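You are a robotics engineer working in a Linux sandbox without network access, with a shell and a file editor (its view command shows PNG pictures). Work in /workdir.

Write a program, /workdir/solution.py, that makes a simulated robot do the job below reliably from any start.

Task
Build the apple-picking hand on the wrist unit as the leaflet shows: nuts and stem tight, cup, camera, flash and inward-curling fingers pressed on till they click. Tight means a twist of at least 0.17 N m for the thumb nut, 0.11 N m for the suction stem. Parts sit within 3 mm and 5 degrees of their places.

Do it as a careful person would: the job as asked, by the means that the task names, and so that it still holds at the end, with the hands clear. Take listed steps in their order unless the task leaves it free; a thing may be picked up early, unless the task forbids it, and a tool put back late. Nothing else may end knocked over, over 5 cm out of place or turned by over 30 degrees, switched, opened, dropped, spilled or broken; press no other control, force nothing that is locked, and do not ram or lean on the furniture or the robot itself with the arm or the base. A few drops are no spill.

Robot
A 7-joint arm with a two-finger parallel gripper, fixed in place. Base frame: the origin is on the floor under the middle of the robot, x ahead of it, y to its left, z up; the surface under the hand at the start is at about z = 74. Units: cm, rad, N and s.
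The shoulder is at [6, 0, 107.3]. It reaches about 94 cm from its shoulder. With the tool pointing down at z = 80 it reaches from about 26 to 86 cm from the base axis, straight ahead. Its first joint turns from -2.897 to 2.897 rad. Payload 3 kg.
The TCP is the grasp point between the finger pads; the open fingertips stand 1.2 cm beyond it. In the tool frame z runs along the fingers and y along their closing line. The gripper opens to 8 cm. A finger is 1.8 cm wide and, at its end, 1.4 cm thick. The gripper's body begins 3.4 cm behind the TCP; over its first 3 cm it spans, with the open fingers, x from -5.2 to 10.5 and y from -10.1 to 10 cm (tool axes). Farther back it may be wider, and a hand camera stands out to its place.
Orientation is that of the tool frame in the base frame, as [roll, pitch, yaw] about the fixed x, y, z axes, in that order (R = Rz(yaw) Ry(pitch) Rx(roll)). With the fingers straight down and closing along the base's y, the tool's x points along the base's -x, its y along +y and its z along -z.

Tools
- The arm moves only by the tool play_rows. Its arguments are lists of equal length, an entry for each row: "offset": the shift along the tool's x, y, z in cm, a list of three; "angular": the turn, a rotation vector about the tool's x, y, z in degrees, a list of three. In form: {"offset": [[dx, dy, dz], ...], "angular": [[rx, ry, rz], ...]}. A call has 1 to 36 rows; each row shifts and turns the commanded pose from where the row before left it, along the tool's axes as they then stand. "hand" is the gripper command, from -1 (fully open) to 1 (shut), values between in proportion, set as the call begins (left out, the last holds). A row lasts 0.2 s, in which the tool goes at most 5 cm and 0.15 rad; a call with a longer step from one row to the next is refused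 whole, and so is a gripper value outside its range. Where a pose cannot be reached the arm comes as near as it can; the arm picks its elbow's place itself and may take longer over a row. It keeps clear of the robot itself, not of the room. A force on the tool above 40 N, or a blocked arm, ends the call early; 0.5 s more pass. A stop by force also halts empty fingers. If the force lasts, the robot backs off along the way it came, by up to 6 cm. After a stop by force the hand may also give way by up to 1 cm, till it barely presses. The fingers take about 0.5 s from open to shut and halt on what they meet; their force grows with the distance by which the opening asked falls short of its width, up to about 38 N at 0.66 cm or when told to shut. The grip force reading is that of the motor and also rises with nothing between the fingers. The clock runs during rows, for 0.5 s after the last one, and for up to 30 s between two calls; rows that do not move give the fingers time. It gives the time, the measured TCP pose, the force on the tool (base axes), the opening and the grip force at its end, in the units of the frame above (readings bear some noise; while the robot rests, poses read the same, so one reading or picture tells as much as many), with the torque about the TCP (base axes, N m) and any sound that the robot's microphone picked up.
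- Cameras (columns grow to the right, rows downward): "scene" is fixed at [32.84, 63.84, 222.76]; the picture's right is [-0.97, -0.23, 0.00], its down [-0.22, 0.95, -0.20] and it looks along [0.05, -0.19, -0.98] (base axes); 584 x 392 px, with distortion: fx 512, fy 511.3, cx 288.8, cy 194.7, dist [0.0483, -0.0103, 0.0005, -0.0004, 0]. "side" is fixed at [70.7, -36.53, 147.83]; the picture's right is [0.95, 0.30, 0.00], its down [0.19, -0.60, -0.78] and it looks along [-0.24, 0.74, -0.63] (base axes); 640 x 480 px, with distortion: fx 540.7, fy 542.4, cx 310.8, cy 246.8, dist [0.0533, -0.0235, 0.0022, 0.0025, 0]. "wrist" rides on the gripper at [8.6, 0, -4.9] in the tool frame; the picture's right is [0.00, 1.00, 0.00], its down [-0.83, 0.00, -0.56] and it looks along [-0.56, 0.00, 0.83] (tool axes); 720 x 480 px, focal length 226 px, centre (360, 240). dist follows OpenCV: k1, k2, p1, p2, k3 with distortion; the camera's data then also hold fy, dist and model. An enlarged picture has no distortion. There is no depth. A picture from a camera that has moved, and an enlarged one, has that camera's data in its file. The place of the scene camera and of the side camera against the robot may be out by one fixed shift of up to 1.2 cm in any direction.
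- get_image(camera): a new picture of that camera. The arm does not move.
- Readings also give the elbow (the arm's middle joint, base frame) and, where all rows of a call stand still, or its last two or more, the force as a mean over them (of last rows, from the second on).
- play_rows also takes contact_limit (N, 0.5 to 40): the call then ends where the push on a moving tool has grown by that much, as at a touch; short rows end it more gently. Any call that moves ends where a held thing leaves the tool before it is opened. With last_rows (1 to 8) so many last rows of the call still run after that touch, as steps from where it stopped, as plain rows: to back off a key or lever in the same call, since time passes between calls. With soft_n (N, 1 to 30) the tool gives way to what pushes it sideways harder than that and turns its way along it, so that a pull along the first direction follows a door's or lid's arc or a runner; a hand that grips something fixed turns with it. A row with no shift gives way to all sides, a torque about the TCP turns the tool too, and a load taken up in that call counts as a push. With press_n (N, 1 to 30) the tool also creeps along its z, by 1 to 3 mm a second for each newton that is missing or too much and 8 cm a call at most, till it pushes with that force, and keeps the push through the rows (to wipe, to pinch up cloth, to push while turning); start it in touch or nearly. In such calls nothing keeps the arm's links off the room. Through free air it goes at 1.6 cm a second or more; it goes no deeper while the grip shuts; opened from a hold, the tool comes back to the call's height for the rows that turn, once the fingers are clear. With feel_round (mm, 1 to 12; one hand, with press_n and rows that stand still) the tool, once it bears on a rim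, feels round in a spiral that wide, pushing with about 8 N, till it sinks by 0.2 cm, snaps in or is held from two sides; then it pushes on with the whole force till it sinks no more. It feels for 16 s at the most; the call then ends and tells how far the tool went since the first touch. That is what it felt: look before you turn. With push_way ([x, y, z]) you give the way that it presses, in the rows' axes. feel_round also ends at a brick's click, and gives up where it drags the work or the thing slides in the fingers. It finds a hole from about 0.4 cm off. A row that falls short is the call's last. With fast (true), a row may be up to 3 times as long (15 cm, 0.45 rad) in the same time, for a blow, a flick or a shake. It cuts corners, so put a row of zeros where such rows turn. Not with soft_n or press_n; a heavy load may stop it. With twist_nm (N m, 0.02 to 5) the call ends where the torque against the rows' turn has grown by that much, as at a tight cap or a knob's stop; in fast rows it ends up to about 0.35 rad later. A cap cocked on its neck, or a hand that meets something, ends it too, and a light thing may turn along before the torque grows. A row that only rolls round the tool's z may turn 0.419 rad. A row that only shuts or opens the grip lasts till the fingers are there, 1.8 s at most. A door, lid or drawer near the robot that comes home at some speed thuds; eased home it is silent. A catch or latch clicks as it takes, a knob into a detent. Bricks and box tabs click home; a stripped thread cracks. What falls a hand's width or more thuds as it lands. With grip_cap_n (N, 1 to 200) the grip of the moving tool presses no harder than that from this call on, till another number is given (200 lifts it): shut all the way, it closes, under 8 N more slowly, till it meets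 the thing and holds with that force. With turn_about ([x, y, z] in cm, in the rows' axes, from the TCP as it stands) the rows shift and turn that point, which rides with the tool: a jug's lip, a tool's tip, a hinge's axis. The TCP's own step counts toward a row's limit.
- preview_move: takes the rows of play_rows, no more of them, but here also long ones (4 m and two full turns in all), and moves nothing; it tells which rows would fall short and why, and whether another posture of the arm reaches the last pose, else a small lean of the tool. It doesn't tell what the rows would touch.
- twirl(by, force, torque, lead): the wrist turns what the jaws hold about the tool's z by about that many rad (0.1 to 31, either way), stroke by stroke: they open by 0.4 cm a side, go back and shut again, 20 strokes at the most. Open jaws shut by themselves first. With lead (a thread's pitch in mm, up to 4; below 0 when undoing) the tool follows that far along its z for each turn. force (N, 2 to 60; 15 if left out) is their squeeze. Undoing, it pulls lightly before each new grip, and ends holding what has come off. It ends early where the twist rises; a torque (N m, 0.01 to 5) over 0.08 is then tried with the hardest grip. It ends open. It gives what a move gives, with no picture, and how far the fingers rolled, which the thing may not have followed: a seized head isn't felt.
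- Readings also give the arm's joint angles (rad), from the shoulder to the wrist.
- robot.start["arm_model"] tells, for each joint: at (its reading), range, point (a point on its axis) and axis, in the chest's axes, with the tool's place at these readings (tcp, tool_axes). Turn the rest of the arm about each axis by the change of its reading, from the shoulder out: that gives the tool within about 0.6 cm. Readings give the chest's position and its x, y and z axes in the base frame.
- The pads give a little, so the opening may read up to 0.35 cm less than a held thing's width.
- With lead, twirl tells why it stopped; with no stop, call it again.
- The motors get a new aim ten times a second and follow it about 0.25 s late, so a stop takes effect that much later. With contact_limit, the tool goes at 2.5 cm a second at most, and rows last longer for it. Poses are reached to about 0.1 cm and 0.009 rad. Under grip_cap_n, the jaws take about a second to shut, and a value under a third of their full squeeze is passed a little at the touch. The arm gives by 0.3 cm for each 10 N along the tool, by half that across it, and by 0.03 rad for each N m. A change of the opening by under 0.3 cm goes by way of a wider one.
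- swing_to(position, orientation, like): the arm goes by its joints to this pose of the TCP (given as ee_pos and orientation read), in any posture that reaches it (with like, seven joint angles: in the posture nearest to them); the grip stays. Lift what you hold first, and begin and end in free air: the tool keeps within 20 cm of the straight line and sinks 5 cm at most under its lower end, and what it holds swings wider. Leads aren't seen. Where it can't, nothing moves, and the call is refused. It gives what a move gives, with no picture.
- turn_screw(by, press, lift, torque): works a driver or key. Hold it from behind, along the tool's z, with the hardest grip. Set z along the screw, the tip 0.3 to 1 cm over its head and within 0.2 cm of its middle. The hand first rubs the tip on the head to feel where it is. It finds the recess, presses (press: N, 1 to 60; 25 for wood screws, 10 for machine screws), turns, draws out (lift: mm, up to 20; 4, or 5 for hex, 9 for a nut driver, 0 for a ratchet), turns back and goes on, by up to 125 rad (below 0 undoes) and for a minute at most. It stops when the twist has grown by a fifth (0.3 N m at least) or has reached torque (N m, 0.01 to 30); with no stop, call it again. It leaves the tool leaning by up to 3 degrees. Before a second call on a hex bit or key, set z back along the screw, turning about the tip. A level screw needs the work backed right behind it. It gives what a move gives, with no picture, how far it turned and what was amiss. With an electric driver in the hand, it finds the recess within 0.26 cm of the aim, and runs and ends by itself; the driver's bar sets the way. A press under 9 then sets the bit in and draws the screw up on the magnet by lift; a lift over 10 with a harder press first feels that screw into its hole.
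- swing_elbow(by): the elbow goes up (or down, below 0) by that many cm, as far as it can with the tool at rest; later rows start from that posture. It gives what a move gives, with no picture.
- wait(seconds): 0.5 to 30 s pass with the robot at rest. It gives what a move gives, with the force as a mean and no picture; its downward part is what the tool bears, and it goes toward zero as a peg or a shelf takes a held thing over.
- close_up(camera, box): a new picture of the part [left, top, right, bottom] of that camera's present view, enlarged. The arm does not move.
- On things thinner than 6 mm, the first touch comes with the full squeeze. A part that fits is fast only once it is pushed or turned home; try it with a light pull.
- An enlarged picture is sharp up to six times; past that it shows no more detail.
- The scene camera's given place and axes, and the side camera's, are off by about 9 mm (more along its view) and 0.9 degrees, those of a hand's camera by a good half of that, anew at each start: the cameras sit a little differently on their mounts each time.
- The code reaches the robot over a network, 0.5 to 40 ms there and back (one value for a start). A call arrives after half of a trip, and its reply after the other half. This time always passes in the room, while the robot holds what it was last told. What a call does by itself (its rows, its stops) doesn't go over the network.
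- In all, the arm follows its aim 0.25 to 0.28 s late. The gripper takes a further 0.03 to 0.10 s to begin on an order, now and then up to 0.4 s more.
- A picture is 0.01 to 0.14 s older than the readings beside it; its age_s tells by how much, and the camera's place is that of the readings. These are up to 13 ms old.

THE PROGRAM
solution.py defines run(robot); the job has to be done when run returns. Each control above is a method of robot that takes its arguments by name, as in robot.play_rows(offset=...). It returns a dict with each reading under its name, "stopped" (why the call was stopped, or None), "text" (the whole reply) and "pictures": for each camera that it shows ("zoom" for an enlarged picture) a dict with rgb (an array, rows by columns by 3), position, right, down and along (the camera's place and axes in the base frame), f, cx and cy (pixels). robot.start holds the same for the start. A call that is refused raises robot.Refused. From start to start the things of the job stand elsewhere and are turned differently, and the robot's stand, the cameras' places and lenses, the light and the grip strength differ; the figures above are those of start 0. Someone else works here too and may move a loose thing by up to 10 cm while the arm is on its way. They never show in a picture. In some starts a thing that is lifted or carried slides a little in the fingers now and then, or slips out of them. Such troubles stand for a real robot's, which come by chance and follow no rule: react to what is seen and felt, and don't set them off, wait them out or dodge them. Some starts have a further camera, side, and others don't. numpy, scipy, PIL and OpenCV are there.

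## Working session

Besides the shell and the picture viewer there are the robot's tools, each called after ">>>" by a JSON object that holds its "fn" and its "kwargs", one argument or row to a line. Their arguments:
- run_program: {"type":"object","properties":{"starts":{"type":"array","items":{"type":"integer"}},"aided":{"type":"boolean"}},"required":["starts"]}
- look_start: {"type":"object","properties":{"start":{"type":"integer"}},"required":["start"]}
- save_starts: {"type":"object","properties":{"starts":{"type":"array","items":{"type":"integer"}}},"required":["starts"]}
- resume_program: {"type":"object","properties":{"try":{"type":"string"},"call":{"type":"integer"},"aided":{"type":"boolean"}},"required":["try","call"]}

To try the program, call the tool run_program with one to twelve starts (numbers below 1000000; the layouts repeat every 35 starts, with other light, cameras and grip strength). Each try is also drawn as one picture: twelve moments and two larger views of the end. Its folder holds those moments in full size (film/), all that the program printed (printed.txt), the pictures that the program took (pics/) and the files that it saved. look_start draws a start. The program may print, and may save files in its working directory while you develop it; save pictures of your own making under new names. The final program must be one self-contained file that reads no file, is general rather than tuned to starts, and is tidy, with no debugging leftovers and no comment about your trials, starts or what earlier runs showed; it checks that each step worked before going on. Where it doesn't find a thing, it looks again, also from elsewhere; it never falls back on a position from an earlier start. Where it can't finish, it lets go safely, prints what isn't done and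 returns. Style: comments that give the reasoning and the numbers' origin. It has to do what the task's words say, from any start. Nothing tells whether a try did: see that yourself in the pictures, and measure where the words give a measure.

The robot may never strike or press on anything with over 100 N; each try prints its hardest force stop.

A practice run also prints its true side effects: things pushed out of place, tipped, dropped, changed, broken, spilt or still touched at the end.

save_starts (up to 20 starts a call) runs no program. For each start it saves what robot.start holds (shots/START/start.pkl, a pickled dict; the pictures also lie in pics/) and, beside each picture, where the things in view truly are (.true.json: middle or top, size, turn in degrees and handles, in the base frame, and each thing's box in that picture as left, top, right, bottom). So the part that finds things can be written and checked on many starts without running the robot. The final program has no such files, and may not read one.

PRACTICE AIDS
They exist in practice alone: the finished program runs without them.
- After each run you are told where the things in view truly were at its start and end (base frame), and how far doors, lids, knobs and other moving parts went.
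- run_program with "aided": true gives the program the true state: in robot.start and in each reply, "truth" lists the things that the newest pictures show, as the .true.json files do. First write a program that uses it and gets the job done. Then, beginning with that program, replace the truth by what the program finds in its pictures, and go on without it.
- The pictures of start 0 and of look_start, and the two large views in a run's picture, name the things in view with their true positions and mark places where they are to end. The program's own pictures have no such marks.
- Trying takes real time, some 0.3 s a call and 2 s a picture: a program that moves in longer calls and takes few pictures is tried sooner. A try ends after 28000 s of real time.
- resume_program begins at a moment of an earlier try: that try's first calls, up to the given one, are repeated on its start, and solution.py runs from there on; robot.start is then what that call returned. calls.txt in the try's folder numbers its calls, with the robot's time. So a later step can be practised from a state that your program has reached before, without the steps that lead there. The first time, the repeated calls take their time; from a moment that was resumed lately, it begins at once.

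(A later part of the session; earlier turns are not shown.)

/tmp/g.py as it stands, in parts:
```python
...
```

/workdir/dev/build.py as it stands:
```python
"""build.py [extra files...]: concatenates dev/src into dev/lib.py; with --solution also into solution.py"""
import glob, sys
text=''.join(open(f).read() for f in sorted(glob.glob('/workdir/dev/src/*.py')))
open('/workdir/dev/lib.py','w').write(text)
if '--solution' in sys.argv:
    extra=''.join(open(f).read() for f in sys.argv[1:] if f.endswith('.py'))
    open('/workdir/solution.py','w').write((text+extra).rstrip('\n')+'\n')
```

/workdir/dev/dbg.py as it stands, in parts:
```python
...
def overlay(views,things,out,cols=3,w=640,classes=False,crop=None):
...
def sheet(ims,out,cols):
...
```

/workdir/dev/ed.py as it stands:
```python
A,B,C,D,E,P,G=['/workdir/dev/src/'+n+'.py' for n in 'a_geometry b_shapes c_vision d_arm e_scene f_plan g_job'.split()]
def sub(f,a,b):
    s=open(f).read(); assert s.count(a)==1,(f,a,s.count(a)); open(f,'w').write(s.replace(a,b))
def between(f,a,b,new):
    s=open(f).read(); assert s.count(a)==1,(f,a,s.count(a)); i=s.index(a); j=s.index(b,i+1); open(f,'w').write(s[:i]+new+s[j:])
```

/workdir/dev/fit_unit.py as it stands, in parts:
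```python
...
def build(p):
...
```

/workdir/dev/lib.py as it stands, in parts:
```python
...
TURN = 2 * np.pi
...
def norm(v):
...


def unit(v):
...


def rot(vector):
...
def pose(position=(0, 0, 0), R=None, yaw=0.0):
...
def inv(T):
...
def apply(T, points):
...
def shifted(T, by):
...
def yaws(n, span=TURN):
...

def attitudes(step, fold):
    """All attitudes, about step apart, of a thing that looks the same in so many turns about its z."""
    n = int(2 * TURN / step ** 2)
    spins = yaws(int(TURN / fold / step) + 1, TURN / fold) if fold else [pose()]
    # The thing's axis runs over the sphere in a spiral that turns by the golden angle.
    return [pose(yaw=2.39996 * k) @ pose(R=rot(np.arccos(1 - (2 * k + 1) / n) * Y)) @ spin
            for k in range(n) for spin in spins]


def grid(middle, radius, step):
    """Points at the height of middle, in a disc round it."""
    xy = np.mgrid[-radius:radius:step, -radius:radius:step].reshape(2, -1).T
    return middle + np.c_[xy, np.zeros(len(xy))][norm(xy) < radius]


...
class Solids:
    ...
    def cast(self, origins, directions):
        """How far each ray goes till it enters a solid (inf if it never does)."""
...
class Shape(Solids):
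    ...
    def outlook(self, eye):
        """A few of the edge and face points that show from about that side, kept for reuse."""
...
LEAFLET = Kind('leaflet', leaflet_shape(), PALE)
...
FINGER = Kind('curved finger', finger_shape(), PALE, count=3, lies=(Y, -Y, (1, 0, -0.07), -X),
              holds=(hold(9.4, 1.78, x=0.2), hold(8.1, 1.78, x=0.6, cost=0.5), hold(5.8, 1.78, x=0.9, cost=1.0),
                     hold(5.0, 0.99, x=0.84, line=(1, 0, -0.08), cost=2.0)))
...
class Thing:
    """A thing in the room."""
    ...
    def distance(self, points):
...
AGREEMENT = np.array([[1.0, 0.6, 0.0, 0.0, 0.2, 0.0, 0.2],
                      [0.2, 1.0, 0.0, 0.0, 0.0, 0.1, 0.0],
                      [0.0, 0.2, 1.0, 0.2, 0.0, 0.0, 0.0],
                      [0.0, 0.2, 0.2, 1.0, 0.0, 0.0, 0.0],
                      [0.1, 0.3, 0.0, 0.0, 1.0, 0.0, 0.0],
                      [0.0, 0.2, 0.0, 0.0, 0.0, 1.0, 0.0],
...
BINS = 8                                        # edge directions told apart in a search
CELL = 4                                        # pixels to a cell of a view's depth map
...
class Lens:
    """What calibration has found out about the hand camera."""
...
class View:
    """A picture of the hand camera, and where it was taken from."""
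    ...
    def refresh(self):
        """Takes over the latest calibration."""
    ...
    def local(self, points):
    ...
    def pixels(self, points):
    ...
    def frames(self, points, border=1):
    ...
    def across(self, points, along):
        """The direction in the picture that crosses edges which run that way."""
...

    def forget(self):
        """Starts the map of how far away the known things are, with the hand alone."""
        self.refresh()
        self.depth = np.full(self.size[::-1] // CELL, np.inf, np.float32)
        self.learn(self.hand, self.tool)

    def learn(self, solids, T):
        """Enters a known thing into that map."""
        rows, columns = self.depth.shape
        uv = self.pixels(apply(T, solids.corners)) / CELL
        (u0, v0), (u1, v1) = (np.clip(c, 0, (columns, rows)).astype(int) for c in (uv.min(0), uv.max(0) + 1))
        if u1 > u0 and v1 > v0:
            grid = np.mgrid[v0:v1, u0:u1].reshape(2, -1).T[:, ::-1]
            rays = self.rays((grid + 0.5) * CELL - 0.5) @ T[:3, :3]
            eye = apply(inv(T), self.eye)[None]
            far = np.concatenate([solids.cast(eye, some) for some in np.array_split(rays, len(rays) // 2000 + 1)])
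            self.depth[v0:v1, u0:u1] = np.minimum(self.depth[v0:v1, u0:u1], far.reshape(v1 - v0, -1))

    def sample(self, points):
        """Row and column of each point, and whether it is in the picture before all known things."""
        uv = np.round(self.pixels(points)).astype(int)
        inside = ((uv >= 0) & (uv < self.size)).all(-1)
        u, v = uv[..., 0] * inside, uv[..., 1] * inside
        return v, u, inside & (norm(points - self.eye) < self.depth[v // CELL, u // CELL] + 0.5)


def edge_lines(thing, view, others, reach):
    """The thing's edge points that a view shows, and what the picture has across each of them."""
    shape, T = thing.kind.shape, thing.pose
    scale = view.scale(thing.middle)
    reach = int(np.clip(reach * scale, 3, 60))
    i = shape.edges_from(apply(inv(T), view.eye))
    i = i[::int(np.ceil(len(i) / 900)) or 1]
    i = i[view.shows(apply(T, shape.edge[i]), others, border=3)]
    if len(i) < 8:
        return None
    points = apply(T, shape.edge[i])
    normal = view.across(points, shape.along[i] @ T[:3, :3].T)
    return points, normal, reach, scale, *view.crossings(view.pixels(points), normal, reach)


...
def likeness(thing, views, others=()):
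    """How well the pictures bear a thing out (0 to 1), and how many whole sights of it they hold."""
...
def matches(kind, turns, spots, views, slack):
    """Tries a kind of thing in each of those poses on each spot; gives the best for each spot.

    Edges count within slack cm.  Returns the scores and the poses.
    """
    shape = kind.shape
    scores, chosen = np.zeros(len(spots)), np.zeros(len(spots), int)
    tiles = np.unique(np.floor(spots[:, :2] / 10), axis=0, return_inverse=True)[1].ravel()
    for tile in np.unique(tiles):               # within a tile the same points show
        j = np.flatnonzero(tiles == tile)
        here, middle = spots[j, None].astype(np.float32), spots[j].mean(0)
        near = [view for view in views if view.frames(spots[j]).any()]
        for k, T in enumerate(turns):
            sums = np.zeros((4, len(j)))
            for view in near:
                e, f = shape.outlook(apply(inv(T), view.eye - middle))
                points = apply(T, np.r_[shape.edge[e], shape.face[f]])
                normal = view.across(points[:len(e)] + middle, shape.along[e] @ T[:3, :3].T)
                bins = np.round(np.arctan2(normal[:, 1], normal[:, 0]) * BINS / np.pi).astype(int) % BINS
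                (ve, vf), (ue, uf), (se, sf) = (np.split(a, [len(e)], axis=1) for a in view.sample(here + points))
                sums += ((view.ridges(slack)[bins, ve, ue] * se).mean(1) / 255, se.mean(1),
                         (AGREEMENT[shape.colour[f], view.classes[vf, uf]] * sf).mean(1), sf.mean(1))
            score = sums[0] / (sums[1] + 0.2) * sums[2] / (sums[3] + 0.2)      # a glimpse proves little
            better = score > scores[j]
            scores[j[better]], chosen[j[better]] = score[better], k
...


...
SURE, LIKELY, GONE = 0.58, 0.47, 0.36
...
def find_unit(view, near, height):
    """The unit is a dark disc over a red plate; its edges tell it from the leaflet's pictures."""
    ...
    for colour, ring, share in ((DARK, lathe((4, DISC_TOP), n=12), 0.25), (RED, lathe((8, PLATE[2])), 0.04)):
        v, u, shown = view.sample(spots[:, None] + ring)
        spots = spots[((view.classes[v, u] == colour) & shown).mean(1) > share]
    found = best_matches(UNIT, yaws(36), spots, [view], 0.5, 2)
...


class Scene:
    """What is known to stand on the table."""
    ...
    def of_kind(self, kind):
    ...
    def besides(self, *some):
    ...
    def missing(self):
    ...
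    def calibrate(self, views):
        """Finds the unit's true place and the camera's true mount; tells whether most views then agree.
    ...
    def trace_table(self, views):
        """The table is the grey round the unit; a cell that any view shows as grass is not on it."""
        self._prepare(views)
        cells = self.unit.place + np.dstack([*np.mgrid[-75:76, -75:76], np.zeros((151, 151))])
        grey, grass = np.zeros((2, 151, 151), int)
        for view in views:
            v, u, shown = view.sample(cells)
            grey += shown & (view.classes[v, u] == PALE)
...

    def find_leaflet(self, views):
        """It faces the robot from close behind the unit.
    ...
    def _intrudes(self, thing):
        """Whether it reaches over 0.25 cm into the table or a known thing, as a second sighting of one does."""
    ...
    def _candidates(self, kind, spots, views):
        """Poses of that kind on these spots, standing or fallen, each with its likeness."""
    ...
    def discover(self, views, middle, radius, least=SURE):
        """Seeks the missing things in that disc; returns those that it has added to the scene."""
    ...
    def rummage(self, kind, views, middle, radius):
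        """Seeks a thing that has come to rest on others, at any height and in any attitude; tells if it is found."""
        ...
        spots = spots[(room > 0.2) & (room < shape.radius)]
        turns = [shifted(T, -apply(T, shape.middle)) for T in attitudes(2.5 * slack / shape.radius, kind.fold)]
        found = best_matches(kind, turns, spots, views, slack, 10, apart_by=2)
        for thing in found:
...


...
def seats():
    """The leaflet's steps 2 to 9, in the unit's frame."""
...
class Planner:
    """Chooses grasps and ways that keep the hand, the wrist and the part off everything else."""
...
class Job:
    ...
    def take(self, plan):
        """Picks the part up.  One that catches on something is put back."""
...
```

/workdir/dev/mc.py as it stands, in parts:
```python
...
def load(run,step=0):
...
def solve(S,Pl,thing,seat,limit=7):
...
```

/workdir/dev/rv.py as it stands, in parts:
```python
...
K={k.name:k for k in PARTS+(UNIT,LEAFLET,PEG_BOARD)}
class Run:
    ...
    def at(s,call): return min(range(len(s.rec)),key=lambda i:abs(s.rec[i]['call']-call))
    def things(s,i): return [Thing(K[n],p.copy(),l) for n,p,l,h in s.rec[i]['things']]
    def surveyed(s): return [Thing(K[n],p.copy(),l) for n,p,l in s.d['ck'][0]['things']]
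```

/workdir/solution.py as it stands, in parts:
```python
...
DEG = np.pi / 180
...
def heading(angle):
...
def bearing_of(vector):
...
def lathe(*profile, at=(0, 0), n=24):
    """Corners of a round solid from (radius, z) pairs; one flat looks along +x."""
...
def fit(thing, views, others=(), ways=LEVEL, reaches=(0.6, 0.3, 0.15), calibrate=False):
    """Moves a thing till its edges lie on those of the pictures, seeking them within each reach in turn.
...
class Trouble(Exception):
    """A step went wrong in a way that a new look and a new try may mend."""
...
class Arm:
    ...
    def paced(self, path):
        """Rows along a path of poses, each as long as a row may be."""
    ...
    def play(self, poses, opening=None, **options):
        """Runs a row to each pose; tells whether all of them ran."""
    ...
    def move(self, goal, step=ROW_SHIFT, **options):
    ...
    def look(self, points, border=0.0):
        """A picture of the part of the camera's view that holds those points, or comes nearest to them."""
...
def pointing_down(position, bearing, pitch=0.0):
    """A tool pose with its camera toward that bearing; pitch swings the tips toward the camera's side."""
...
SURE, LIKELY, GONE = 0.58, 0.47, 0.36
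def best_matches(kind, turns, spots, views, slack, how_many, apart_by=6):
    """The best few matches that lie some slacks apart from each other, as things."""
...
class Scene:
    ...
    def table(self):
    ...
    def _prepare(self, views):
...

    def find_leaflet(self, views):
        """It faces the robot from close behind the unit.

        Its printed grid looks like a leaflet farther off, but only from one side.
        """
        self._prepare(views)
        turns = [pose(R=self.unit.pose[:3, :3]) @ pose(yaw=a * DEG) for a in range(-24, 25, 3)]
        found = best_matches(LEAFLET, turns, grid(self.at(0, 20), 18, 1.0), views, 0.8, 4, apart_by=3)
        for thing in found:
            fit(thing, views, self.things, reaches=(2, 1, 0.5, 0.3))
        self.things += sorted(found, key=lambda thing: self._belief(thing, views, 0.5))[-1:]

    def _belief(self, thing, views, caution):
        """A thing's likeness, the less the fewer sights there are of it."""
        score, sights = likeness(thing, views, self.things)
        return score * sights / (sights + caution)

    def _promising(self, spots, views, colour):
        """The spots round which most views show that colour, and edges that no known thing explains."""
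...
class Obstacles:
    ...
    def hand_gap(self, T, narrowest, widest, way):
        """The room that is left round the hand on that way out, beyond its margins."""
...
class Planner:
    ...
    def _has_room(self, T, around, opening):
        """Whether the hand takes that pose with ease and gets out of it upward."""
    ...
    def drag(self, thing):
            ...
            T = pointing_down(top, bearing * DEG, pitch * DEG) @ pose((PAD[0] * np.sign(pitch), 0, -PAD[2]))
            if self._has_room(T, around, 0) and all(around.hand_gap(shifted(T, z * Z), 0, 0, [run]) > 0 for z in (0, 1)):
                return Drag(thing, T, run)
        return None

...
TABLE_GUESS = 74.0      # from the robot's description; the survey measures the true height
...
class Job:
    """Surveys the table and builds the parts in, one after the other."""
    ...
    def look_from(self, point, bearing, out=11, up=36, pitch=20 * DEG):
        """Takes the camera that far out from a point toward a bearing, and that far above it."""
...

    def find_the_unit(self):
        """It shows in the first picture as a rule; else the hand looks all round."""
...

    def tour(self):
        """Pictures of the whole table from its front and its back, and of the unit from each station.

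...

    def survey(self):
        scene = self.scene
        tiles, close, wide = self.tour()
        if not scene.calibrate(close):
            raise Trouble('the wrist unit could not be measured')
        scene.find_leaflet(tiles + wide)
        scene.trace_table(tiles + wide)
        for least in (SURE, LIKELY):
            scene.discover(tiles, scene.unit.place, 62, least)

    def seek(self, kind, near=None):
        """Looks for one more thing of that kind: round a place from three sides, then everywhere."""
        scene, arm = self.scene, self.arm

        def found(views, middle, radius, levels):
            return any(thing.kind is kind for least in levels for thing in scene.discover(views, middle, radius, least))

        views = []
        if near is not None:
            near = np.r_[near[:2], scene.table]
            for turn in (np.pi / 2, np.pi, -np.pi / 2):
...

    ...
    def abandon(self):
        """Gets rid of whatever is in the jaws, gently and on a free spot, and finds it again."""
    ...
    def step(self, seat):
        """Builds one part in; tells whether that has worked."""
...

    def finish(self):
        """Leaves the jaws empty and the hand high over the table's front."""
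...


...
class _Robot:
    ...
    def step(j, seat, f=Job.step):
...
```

View /tmp/o.png

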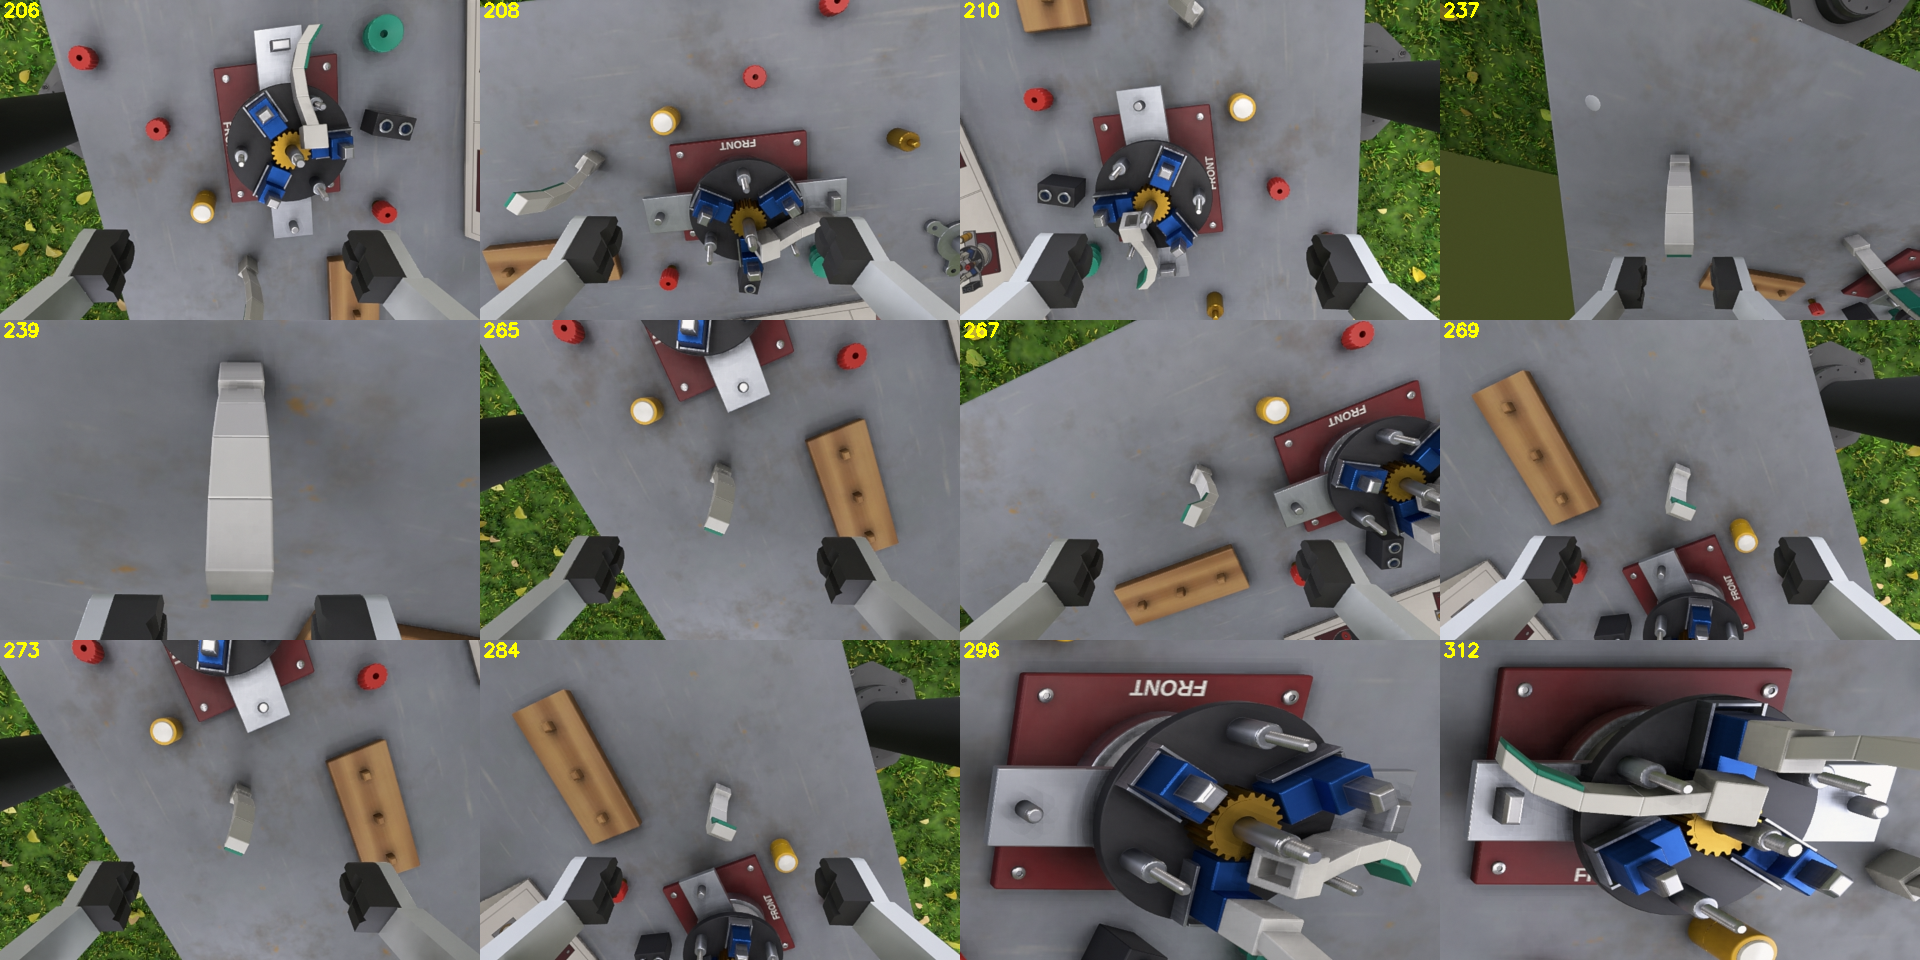

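```bash
cd /workdir/dev; export OMP_NUM_THREADS=1 OPENBLAS_NUM_THREADS=1; cat > e2.py <<'E'
from ed import *
between(C, "    def forget(self):", "def edge_lines(", '''    def forget(self):
        """Starts the map of how deep in the picture the known things are, with the hand alone."""
        self.refresh()
        self.depth = np.full(self.size[::-1] // CELL, np.inf, np.float32)
        self.learn(self.hand, self.tool)

    def learn(self, solids, T):
        """Enters a known thing into that map."""
        rows, columns = self.depth.shape
        uv = self.pixels(apply(T, solids.corners)) / CELL
        (u0, v0), (u1, v1) = (np.clip(c, 0, (columns, rows)).astype(int) for c in (uv.min(0), uv.max(0) + 1))
        if u1 > u0 and v1 > v0:
            cells = np.mgrid[v0:v1, u0:u1].reshape(2, -1).T[:, ::-1]
            rays, eye = self.rays((cells + 0.5) * CELL - 0.5), apply(inv(T), self.eye)[None]
            far = np.concatenate([solids.cast(eye, some @ T[:3, :3]) * (some @ self.pose[:3, 2])
                                  for some in np.array_split(rays, len(rays) // 2000 + 1)])
            self.depth[v0:v1, u0:u1] = np.minimum(self.depth[v0:v1, u0:u1], far.reshape(v1 - v0, -1))

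    def sample(self, spots, offsets):
        """For each spot and offset from it: row, column, and whether it is in the picture before all known things.

        Searches spend most of their time here, hence the short number types.
        """
        x, y, z = (np.add.outer(a, b, dtype=np.float32)
                   for a, b in zip(self.local(spots).T, (offsets @ self.pose[:3, :3]).T))
        (cx, cy), (width, height) = (self.centre + 0.5).tolist(), self.size.tolist()
        scale = float(self.f) / np.maximum(z, 0.1)
        u, v = x * scale + cx, y * scale + cy
        inside = (u >= 0) & (u < width) & (v >= 0) & (v < height)
        u, v = (u * inside).astype(np.int32), (v * inside).astype(np.int32)
        return v, u, inside & (z < self.depth.take(v // CELL * (width // CELL) + u // CELL) + 0.5)


''')
between(C, "        here, middle = spots[j, None]", "            score = sums[0]", '''        here, middle = spots[j], spots[j].mean(0)
        near = [(view, view.ridges(slack)) for view in views if view.frames(here).any()]
        for k, T in enumerate(turns):
            sums = np.zeros((4, len(j)))
            for view, ridges in near:
                e, f = shape.outlook(apply(inv(T), view.eye - middle))
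                points, n = apply(T, np.r_[shape.edge[e], shape.face[f]]), len(e)
                normal = view.across(points[:n] + middle, shape.along[e] @ T[:3, :3].T)
                bins = np.round(np.arctan2(normal[:, 1], normal[:, 0]) * BINS / np.pi).astype(int) % BINS
                v, u, shown = view.sample(here, points)
                edges = ridges[bins, v[:, :n], u[:, :n]] * shown[:, :n]
                colours = AGREEMENT[shape.colour[f], view.classes[v[:, n:], u[:, n:]]] * shown[:, n:]
                sums += edges.mean(1) / 255, shown[:, :n].mean(1), colours.mean(1), shown[:, n:].mean(1)
''')
sub(E, "view.sample(spots[:, None] + ring)\n        spots", "view.sample(spots, ring)\n        spots")
sub(E, "view.sample(spots[:, None] + ring)\n            known", "view.sample(spots, ring)\n            known")
sub(E, '''        cells = self.unit.place + np.dstack([*np.mgrid[-75:76, -75:76], np.zeros((151, 151))])
''', '''        span = np.arange(-75, 76)[:, None]
        rows, columns = self.unit.place + span * X, span * Y
        cells = rows[:, None] + columns
''')
sub(E, "view.sample(cells)", "view.sample(rows, columns)")
between(A, "def attitudes(step, fold):", "def grid(", '''def attitudes(step, spins):
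    """Attitudes whose z axes lie about step apart, each in those spins about its z."""
    n = int(2 * TURN / step ** 2)
    # The axis runs over the sphere in a spiral that turns by the golden angle.
    return [pose(yaw=2.39996 * k) @ pose(R=rot(np.arccos(1 - (2 * k + 1) / n) * Y)) @ spin
            for k in range(n) for spin in spins]


''')
sub(E, '''        turns = [shifted(T, -apply(T, shape.middle)) for T in attitudes(2.5 * slack / shape.radius, kind.fold)]
''', '''        span, girth = TURN / max(kind.fold, 1), norm((shape.corners - shape.middle)[:, :2]).max()
        spins = yaws(int(span * girth / (2.5 * slack)) + 2 if kind.fold else 1, span)
        turns = [shifted(T, -apply(T, shape.middle)) for T in attitudes(2.5 * slack / shape.radius, spins)]
''')
E
python3 e2.py; cd ..; python3 dev/build.py; python3 /tmp/g.py; grep -n "sample(" dev/*.py | grep -v lib.py; python3 -c "
import numpy; print(numpy.__version__)"; cat runs/018_start13/pics/296_zoom.json; ls runs/018_start13/pics | grep png | head -24 | tr '\n' ' '
```

```text
[(array([41. ,  2.9,  0. ]), True), (array([0. , 4.6, 8.2]), False)]
[array([ 36.6, -13.2,   5.4])]
curved finger 1056 2233 6 13
est 267.31311721801757
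three-armed cover 1611 2403 6 14
est 565.6912234067917
knuckle block 2032 181 6 3
est 177.68225040435792
fruit camera 1480 1581 6 8
est 216.81508255004883
thumb nut 49 1845 6 9
est 8.203920245170593
dev/e2.py:20:    def sample(self, spots, offsets):
dev/e2.py:45:                v, u, shown = view.sample(here, points)
dev/e2.py:50:sub(E, "view.sample(spots[:, None] + ring)\n        spots", "view.sample(spots, ring)\n        spots")
dev/e2.py:51:sub(E, "view.sample(spots[:, None] + ring)\n            known", "view.sample(spots, ring)\n            known")
dev/e2.py:57:sub(E, "view.sample(cells)", "view.sample(rows, columns)")
dev/t_unit.py:9:    ring=lathe((4,5.8),n=12); r,c,sh=v.sample(g[:,None]+ring); dark=((v.classes[r,c]==DARK)&sh).mean(1)
dev/t_unit.py:10:    ring=lathe((8,.8),n=24); r,c,sh=v.sample(g[:,None]+ring); red=((v.classes[r,c]==RED)&sh).mean(1)
dev/x_survey.py:11:    ring=lathe((4,5.8),n=12); r,c,sh=v.sample(g[:,None]+ring); dark=((v.classes[r,c]==DARK)&sh).mean(1)
dev/x_survey.py:12:    ring=lathe((8,.8),n=24); r,c,sh=v.sample(g[:,None]+ring); red=((v.classes[r,c]==RED)&sh).mean(1)
2.3.5
{"position": [16.89, -56.41, 109.94], "right": [0.7049, 0.7093, -0.0019], "down": [0.6876, -0.6827, 0.2475], "along": [0.1743, -0.1757, -0.9689], "f": 876.9, "cx": -402.6, "cy": 154.8, "age_s": 0.031}000_scene.png 000_side.png 000_wrist.png 003_zoom.png 004_zoom.png 006_zoom.png 007_zoom.png 008_zoom.png 011_zoom.png 012_zoom.png 014_zoom.png 015_zoom.png 018_zoom.png 019_zoom.png 021_zoom.png 022_zoom.png 025_zoom.png 026_zoom.png 027_zoom.png 029_zoom.png 030_zoom.png 033_zoom.png 035_zoom.png 041_zoom.png 
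```

```bash
cd /workdir; export OMP_NUM_THREADS=1 OPENBLAS_NUM_THREADS=1; cat > dev/t_rum.py <<'E'
from rv import *
D='/workdir/runs/018_start13/pics/'; lens=Lens(pose(),[np.zeros(3)])
def view(n,aim):
    p=json.load(open(D+'%03d_zoom.json'%n)); p['rgb']=cv2.imread(D+'%03d_zoom.png'%n)[...,::-1]; return View(p,lens,8.0,aim)
ck=pickle.load(open('/workdir/dev/scenes.pkl','rb'))['017_start13'][0]; T=[Thing(K[n],p.copy(),l) for n,p,l in ck['things']]
S=Scene(T[0]); S.outline=ck['outline']; aim=S.unit.place
t0=time.time(); close=[view(n,aim) for n in (4,7,12,15,19,22,26,30)]; print(S.calibrate(close),S.unit.place,time.time()-t0)
tiles=[view(n,aim) for n in (3,6,11,14,18,21,25,29)]; wide=[view(n,aim) for n in (8,27)]
t0=time.time(); S.find_leaflet(tiles+wide); S.trace_table(tiles+wide); print('leaflet',time.time()-t0)
t0=time.time(); f=S.discover(tiles,S.unit.place,62); print(len(f),[k.name for k in S.missing()],time.time()-t0,flush=True)
for seat in seats()[:4]+seats()[-3:-2]:
    t=min((t for t in S.of_kind(seat.kind) if t.loose),key=lambda t:norm(t.place-S.unit.place)); t.pose=S.unit.pose@seat.pose; t.loose=False
S.things.remove(min((t for t in S.of_kind(FINGER) if t.loose),key=lambda t:norm(t.place-S.unit.place)))
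close=[view(n,aim) for n in (299,303,306,309,312,315)]
t0=time.time(); print(S.rummage(FINGER,close,S.unit.place,16),time.time()-t0)
t=S.things[-1]; print(inv(S.unit.pose)@t.pose,likeness(t,close,S.besides(t)))
sheet(overlay(close,[t],None,w=600),'/tmp/o.png',3)
pickle.dump(dict(things=[(t.kind.name,t.pose,t.loose) for t in S.things],outline=S.outline),open('/tmp/rum.pkl','wb'))
E
grep -n "import" dev/dbg.py; sed -i '1s/^/import json\n/' dev/t_rum.py; cd dev; timeout 570 python3 t_rum.py
```

```text
1:import sys, json, pickle, time, glob, os
3:from lib import *
True [ 44.51 -44.4   74.  ] 12.464120864868164
leaflet 7.797332763671875
16 [] 48.0040328502655
True 170.00110793113708
[[-0.05 -0.32 -0.95 -0.49]
 [-1.   -0.02  0.06  1.67]
 [-0.04  0.95 -0.32  8.82]
 [ 0.    0.    0.    1.  ]] (np.float64(0.8183805146713795), np.float64(5.489972543678583))
```

View /tmp/o.png

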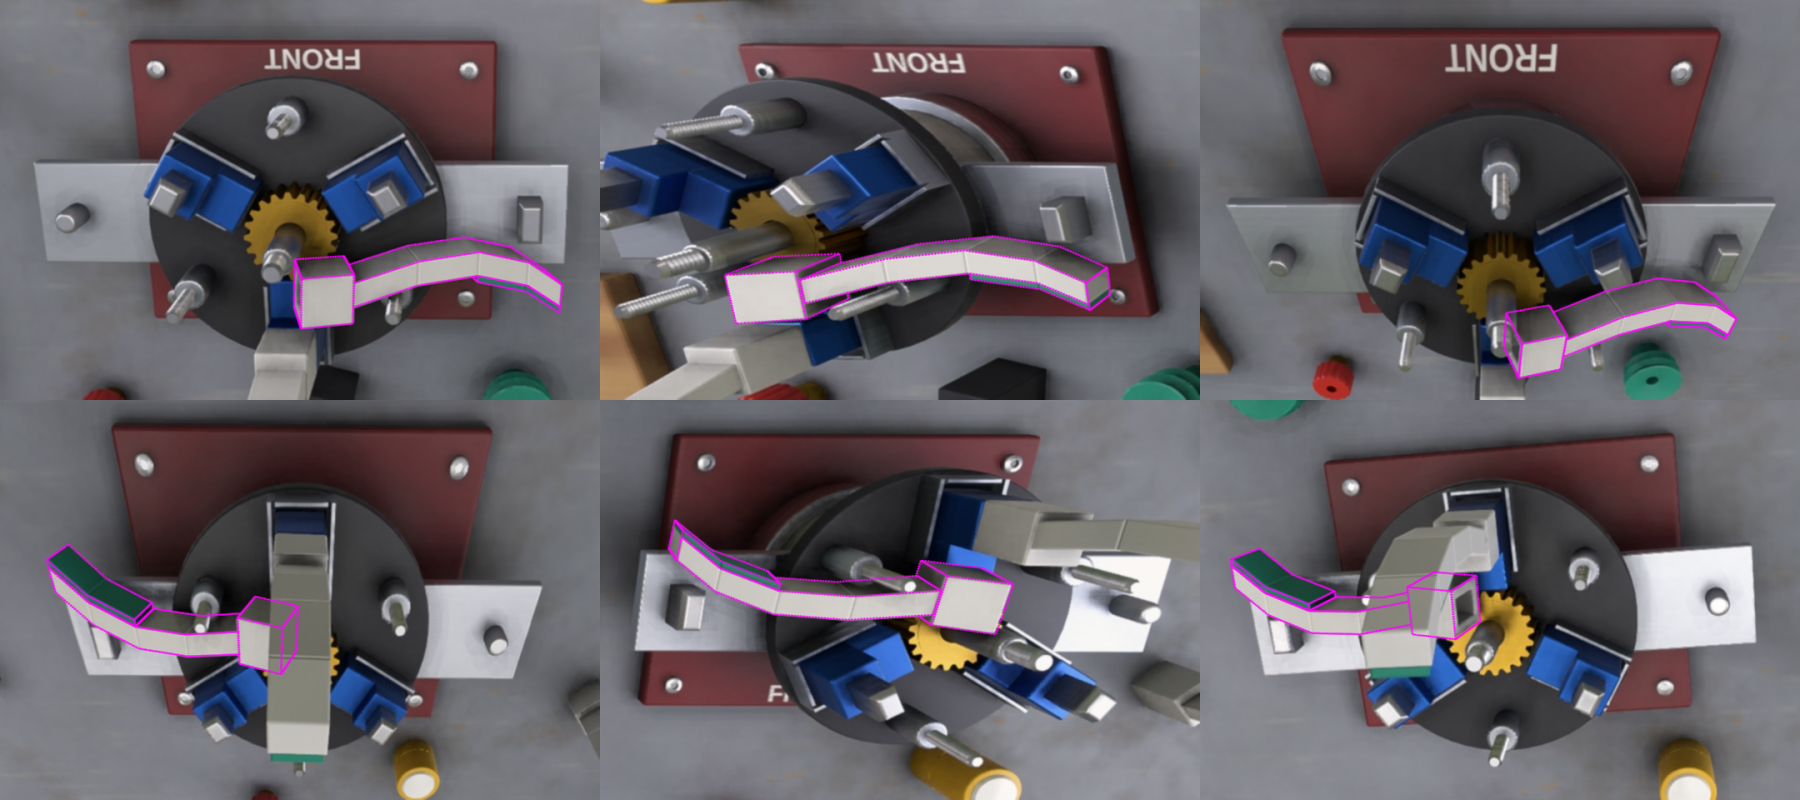

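```bash
cd /workdir; export OMP_NUM_THREADS=1 OPENBLAS_NUM_THREADS=1; cat > /tmp/h.py <<'E'
import sys; sys.path.insert(0,'/workdir/dev')
from mc import *
d=pickle.load(open('/tmp/rum.pkl','rb')); _,arm,_=load('017_start13')
T=[Thing(K[n],p.copy(),l) for n,p,l in d['things']]; S=Scene(T[0]); S.things=T; S.outline=d['outline']; Pl=Planner(S,arm)
t=T[-1]; t0=time.time(); print(solve(S,Pl,t,seats()[-1]),time.time()-t0)
E
timeout 500 python3 /tmp/h.py
```

```text
(True, ['P90[34/15]', 'P0[45/45]', 'S[0/0]']) 5.279758930206299
```

```bash
cd /workdir/dev; export OMP_NUM_THREADS=1 OPENBLAS_NUM_THREADS=1; cat > e2.py <<'E'
from ed import *
between(E, "    def _intrudes(self, thing):", "    def _candidates(", '''    def _intrudes(self, thing):
        """Whether it reaches into the table or into a known thing, or is a second sighting of one."""
        skin = thing.skin
        gaps = [other.distance(skin) for other in self.things
                if norm(other.middle - thing.middle) < other.kind.shape.radius + thing.kind.shape.radius]
        return skin[:, 2].min() < self.table - 0.4 or any(gap.min() < -0.25 or np.median(gap) < 0.15 for gap in gaps)

''')
E
python3 e2.py; cd ..; python3 dev/build.py; cat > dev/t_sv.py <<'E'
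from rv import *
for run in sys.argv[1:]:
    R=Run(run); old=R.surveyed(); t0=time.time(); R.lens.mount=pose(); v0=R.view(0)
    start=pickle.load(open('/workdir/shots/%s/start.pkl'%run.split('start')[1],'rb'))
    u=find_unit(v0,np.array([6,0,107.3]),74.0); S=Scene(u); V=[R.view(i) for i in range(1,19)]
    tiles=[V[i] for i in (0,2,5,7,9,11,13,16)]; close=[V[i] for i in (1,3,6,8,10,12,14,17)]; wide=[V[4],V[15]]
    ok=S.calibrate(close); S.find_leaflet(tiles+wide); S.trace_table(tiles+wide); n=[len(S.discover(tiles,S.unit.place,62,l)) for l in (SURE,LIKELY)]
    d=max(min(norm(t.middle-o.middle) for o in old if o.kind is t.kind) for t in S.things if t.kind is not LEAFLET)
    print(run,ok,n,[k.name for k in S.missing()],'unit %.2f'%norm(S.unit.place-old[0].place),'worst %.2f'%d,'%.0fs'%(time.time()-t0),flush=True)
E
cd dev; (timeout 570 python3 t_sv.py 017_start16 013_start1 013_start6 014_start11 014_start19 014_start2 017_start10 017_start3 > /tmp/s1.txt 2>&1 & timeout 570 python3 t_sv.py 016_start12 016_start4 016_start5 016_start7 016_start8 016_start9 018_start15 018_start17 > /tmp/s2.txt 2>&1; wait); cat /tmp/s1.txt /tmp/s2.txt
```

```text
017_start16 True [14, 2] [] unit 0.01 worst 0.01 123s
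013_start1 True [16, 0] [] unit 0.01 worst 0.01 60s
013_start6 True [15, 1] [] unit 0.01 worst 0.03 119s
014_start11 True [16, 0] [] unit 0.01 worst 0.01 82s
014_start19 True [16, 0] [] unit 0.01 worst 0.03 99s
016_start12 True [16, 0] [] unit 0.01 worst 0.01 72s
016_start4 True [16, 0] [] unit 0.01 worst 0.01 54s
016_start5 True [16, 0] [] unit 0.01 worst 0.01 52s
016_start7 True [16, 0] [] unit 0.02 worst 0.02 58s
016_start8 True [15, 1] [] unit 0.01 worst 0.01 56s
016_start9 True [16, 0] [] unit 0.01 worst 0.01 60s
018_start15 True [15, 1] [] unit 0.01 worst 0.01 47s
018_start17 True [16, 0] [] unit 0.02 worst 0.02 52s
```

```bash
cd /workdir/dev; export OMP_NUM_THREADS=1 OPENBLAS_NUM_THREADS=1; cat > e2.py <<'E'
from ed import *
between(G, "    def find_the_unit(self):", "    def tour(self):", '''    def overviews(self):
        """The first picture, and then, as far as they are asked for, others from high over the table."""
        arm = self.arm
        ahead = bearing_of(arm.at[:3, 3] - arm.shoulder)
        yield arm.view(arm.robot.start['pictures']['wrist'], np.r_[arm.at[:2, 3], TABLE_GUESS])
        for turn, out in ((0, 55), (35, 58), (0, 68), (-35, 58)):
            bearing = ahead + turn * DEG
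            below = np.r_[arm.shoulder[:2], TABLE_GUESS] + out * heading(bearing)
            arm.move(shifted(arm.aim, max(0, below[2] + 40 - arm.aim[2, 3]) * Z))
            arm.play(arm.paced(arm.swing(pointing_down(below + 40 * Z, bearing + np.pi, 15 * DEG))), 8.0)
            yield arm.look(below + lathe((60, 0)))

''')
between(G, "    def survey(self):", "    def seek(", '''    def survey(self):
        """Finds the unit, calibrates the camera on it, and then finds all else."""
        arm = self.arm
        for view in self.overviews():
            arm.lens.mount = pose()
            found = find_unit(view, arm.shoulder, TABLE_GUESS)
            if found:
                scene = self.scene = Scene(found)
                self.planner = Planner(scene, arm)
                tiles, close, wide = self.tour()
                if scene.calibrate(close):
                    break
        else:
            raise Trouble('The wrist unit was not found.')
        scene.find_leaflet(tiles + wide)
        scene.trace_table(tiles + wide)
        for least in (SURE, LIKELY):
            scene.discover(tiles, scene.unit.place, 62, least)

''')
s=open(G).read(); s=s[:s.index("    def finish(self):")]+'''    def build(self):
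        """The steps depend on each other, so the first that fails ends the work."""
        self.survey()
        for seat in seats():
            if not self.step(seat):
                break

    def finish(self):
        """Leaves the jaws empty and the hand high over the table's front."""
        if self.held:
            self.abandon()
        if self.built:
            self.look_from(self.scene.at(0, -10), bearing_of(-self.scene.unit.pose[:3, 1]))


def run(robot):
    job = Job(robot)
    for stage in (job.build, job.finish):
        try:
            stage()
        except Trouble as trouble:
            print(trouble)
    left = [seat.kind.name for seat in seats()[len(job.built):]]
    print('Not done: ' + ', '.join(left) if left else 'The hand is built.', *job.doubts, sep='\\n')
'''
s=s.replace("        if self.built:\n            self.look_from","        if self.scene:\n            self.look_from")
open(G,'w').write(s)
between(E, "    def find_leaflet(self, views):", "    def _belief(", '''    def find_leaflet(self, views):
        """It faces the robot.  It is sought close behind the unit first, then all over the table.

        Its printed grid looks like a leaflet farther off, but only from one side.
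        """
        self._prepare(views)
        found = []
        for radius, swing in ((18, 24), (55, 45)):
            turns = [pose(R=self.unit.pose[:3, :3]) @ pose(yaw=a * DEG) for a in range(-swing, swing + 1, 3)]
            for thing in best_matches(LEAFLET, turns, grid(self.at(0, 20), radius, 1.0), views, 0.8, 4, apart_by=3):
                fit(thing, views, self.things, reaches=(2, 1, 0.5, 0.3))
                found.append((self._belief(thing, views, 0.5), thing))
            found.sort(key=lambda entry: -entry[0])
            if found and found[0][0] > GONE:
                break
        self.things += [thing for _, thing in found[:1]]

''')
E
python3 e2.py; cd ..; python3 dev/build.py --solution; python3 -m pyflakes solution.py 2>&1 | head; awk 'length>120 {print FILENAME": "FNR": "length}' dev/src/*.py; cat > /tmp/i.py <<'E'
import sys; sys.path.insert(0,'/workdir/dev')
from rv import *
for run in ('017_start3','014_start19','016_start5','017_start10','016_start8'):
    R=Run(run); T=R.surveyed(); S=Scene(T[0]); V=[R.view(i) for i in range(1,19)]
    views=[V[i] for i in (0,2,5,7,9,11,13,16,4,15)]; t0=time.time(); S.find_leaflet(views); l=S.things.pop()
    print(run,apply(inv(T[0].pose),l.place).round(1),'%.2f'%S._belief(l,views,0.5),'%.0fs'%(time.time()-t0),flush=True)
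E
python3 /tmp/i.py
```

```text
python3.13: No module named pyflakes
dev/src/f_plan.py: 399: 121
017_start3 [ 1.6 22.   0. ] 0.44 6s
014_start19 [-6.4 22.1  0. ] 0.47 5s
016_start5 [-10.8  15.    0. ] 0.52 6s
017_start10 [ 3.7 22.4  0. ] 0.47 5s
016_start8 [-0.5 17.1  0. ] 0.54 7s
```

```bash
cd /workdir/dev; cat > e2.py <<'E'
from ed import *
sub(P, '''            if self._has_room(T, around, 0) and all(around.hand_gap(shifted(T, z * Z), 0, 0, [run]) > 0 for z in (0, 1)):
''', '''            if self._has_room(T, around, 0) and all(around.hand_gap(at, 0, 0, [run]) > 0 for at in (T, shifted(T, Z))):
''')
E
python3 e2.py; cd ..; python3 dev/build.py --solution; cat > dev/lint.py <<'E'
import ast,collections,builtins
src=open('/workdir/solution.py').read(); t=ast.parse(src); use=collections.Counter()
for n in ast.walk(t):
    if isinstance(n,ast.Name) and isinstance(n.ctx,ast.Load): use[n.id]+=1
    if isinstance(n,ast.Attribute) and isinstance(n.ctx,ast.Load): use[n.attr]+=1
defs=set()
for n in ast.walk(t):
    if isinstance(n,(ast.FunctionDef,ast.ClassDef)): defs.add(n.name)
    if isinstance(n,ast.Attribute) and isinstance(n.ctx,ast.Store): defs.add(n.attr)
    if isinstance(n,ast.Name) and isinstance(n.ctx,ast.Store): defs.add(n.id)
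    if isinstance(n,ast.alias): defs.add(n.asname or n.name)
print('never read:',sorted(d for d in defs if not use[d]))
top={x.id for n in t.body if isinstance(n,ast.Assign) for x in ast.walk(n) if isinstance(x,ast.Name) and isinstance(x.ctx,ast.Store)}|{n.name for n in t.body if isinstance(n,(ast.FunctionDef,ast.ClassDef))}|{a.asname or a.name for n in t.body if isinstance(n,(ast.Import,ast.ImportFrom)) for a in n.names}
def fn(f):
    st={n.id for n in ast.walk(f) if isinstance(n,ast.Name) and isinstance(n.ctx,ast.Store)}|{a.arg for a in ast.walk(f) if isinstance(a,ast.arg)}|{n.name for n in ast.walk(f) if isinstance(n,(ast.FunctionDef,ast.ExceptHandler)) and n is not f}
    ld={n.id for n in ast.walk(f) if isinstance(n,ast.Name) and isinstance(n.ctx,ast.Load)}
    u=st-ld-{'_','self',None}; m=ld-st-top-set(dir(builtins)); sh=st&top
    if u or m or sh: print(f.name,'unused',u or '','undefined',m or '','shadows',sh or '')
for n in t.body:
    if isinstance(n,ast.FunctionDef): fn(n)
    if isinstance(n,ast.ClassDef):
        for f in n.body:
            if isinstance(f,ast.FunctionDef): fn(f)
print('long:',[i+1 for i,l in enumerate(src.split('\n')) if len(l)>120], 'lines',src.count('\n'))
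E
python3 dev/lint.py
```

```text
never read: ['_']
rot_onto unused  undefined  shadows {'a'}
lathe unused  undefined  shadows {'a'}
_sample_edges unused  undefined  shadows {'a'}
turned unused  undefined  shadows {'a'}
finger_shape unused  undefined  shadows {'a'}
crossings unused  undefined  shadows {'a'}
sample unused  undefined  shadows {'y', 'a'}
paced unused  undefined  shadows {'a'}
_rows unused  undefined  shadows {'a'}
at unused  undefined  shadows {'y'}
find_leaflet unused  undefined  shadows {'a'}
seats unused  undefined  shadows {'a'}
grasps unused  undefined  shadows {'y'}
rough_grasps unused  undefined  shadows {'y', 'hold', 'a'}
swept_hand unused  undefined  shadows {'a'}
legs unused  undefined  shadows {'a'}
hand_gap unused  undefined  shadows {'run'}
lets_out unused  undefined  shadows {'run'}
_best_end unused  undefined  shadows {'a'}
transfer unused  undefined  shadows {'a'}
drag unused  undefined  shadows {'run'}
next_move unused  undefined  shadows {'a'}
slides unused  undefined  shadows {'y'}
long: [] lines 2196
```

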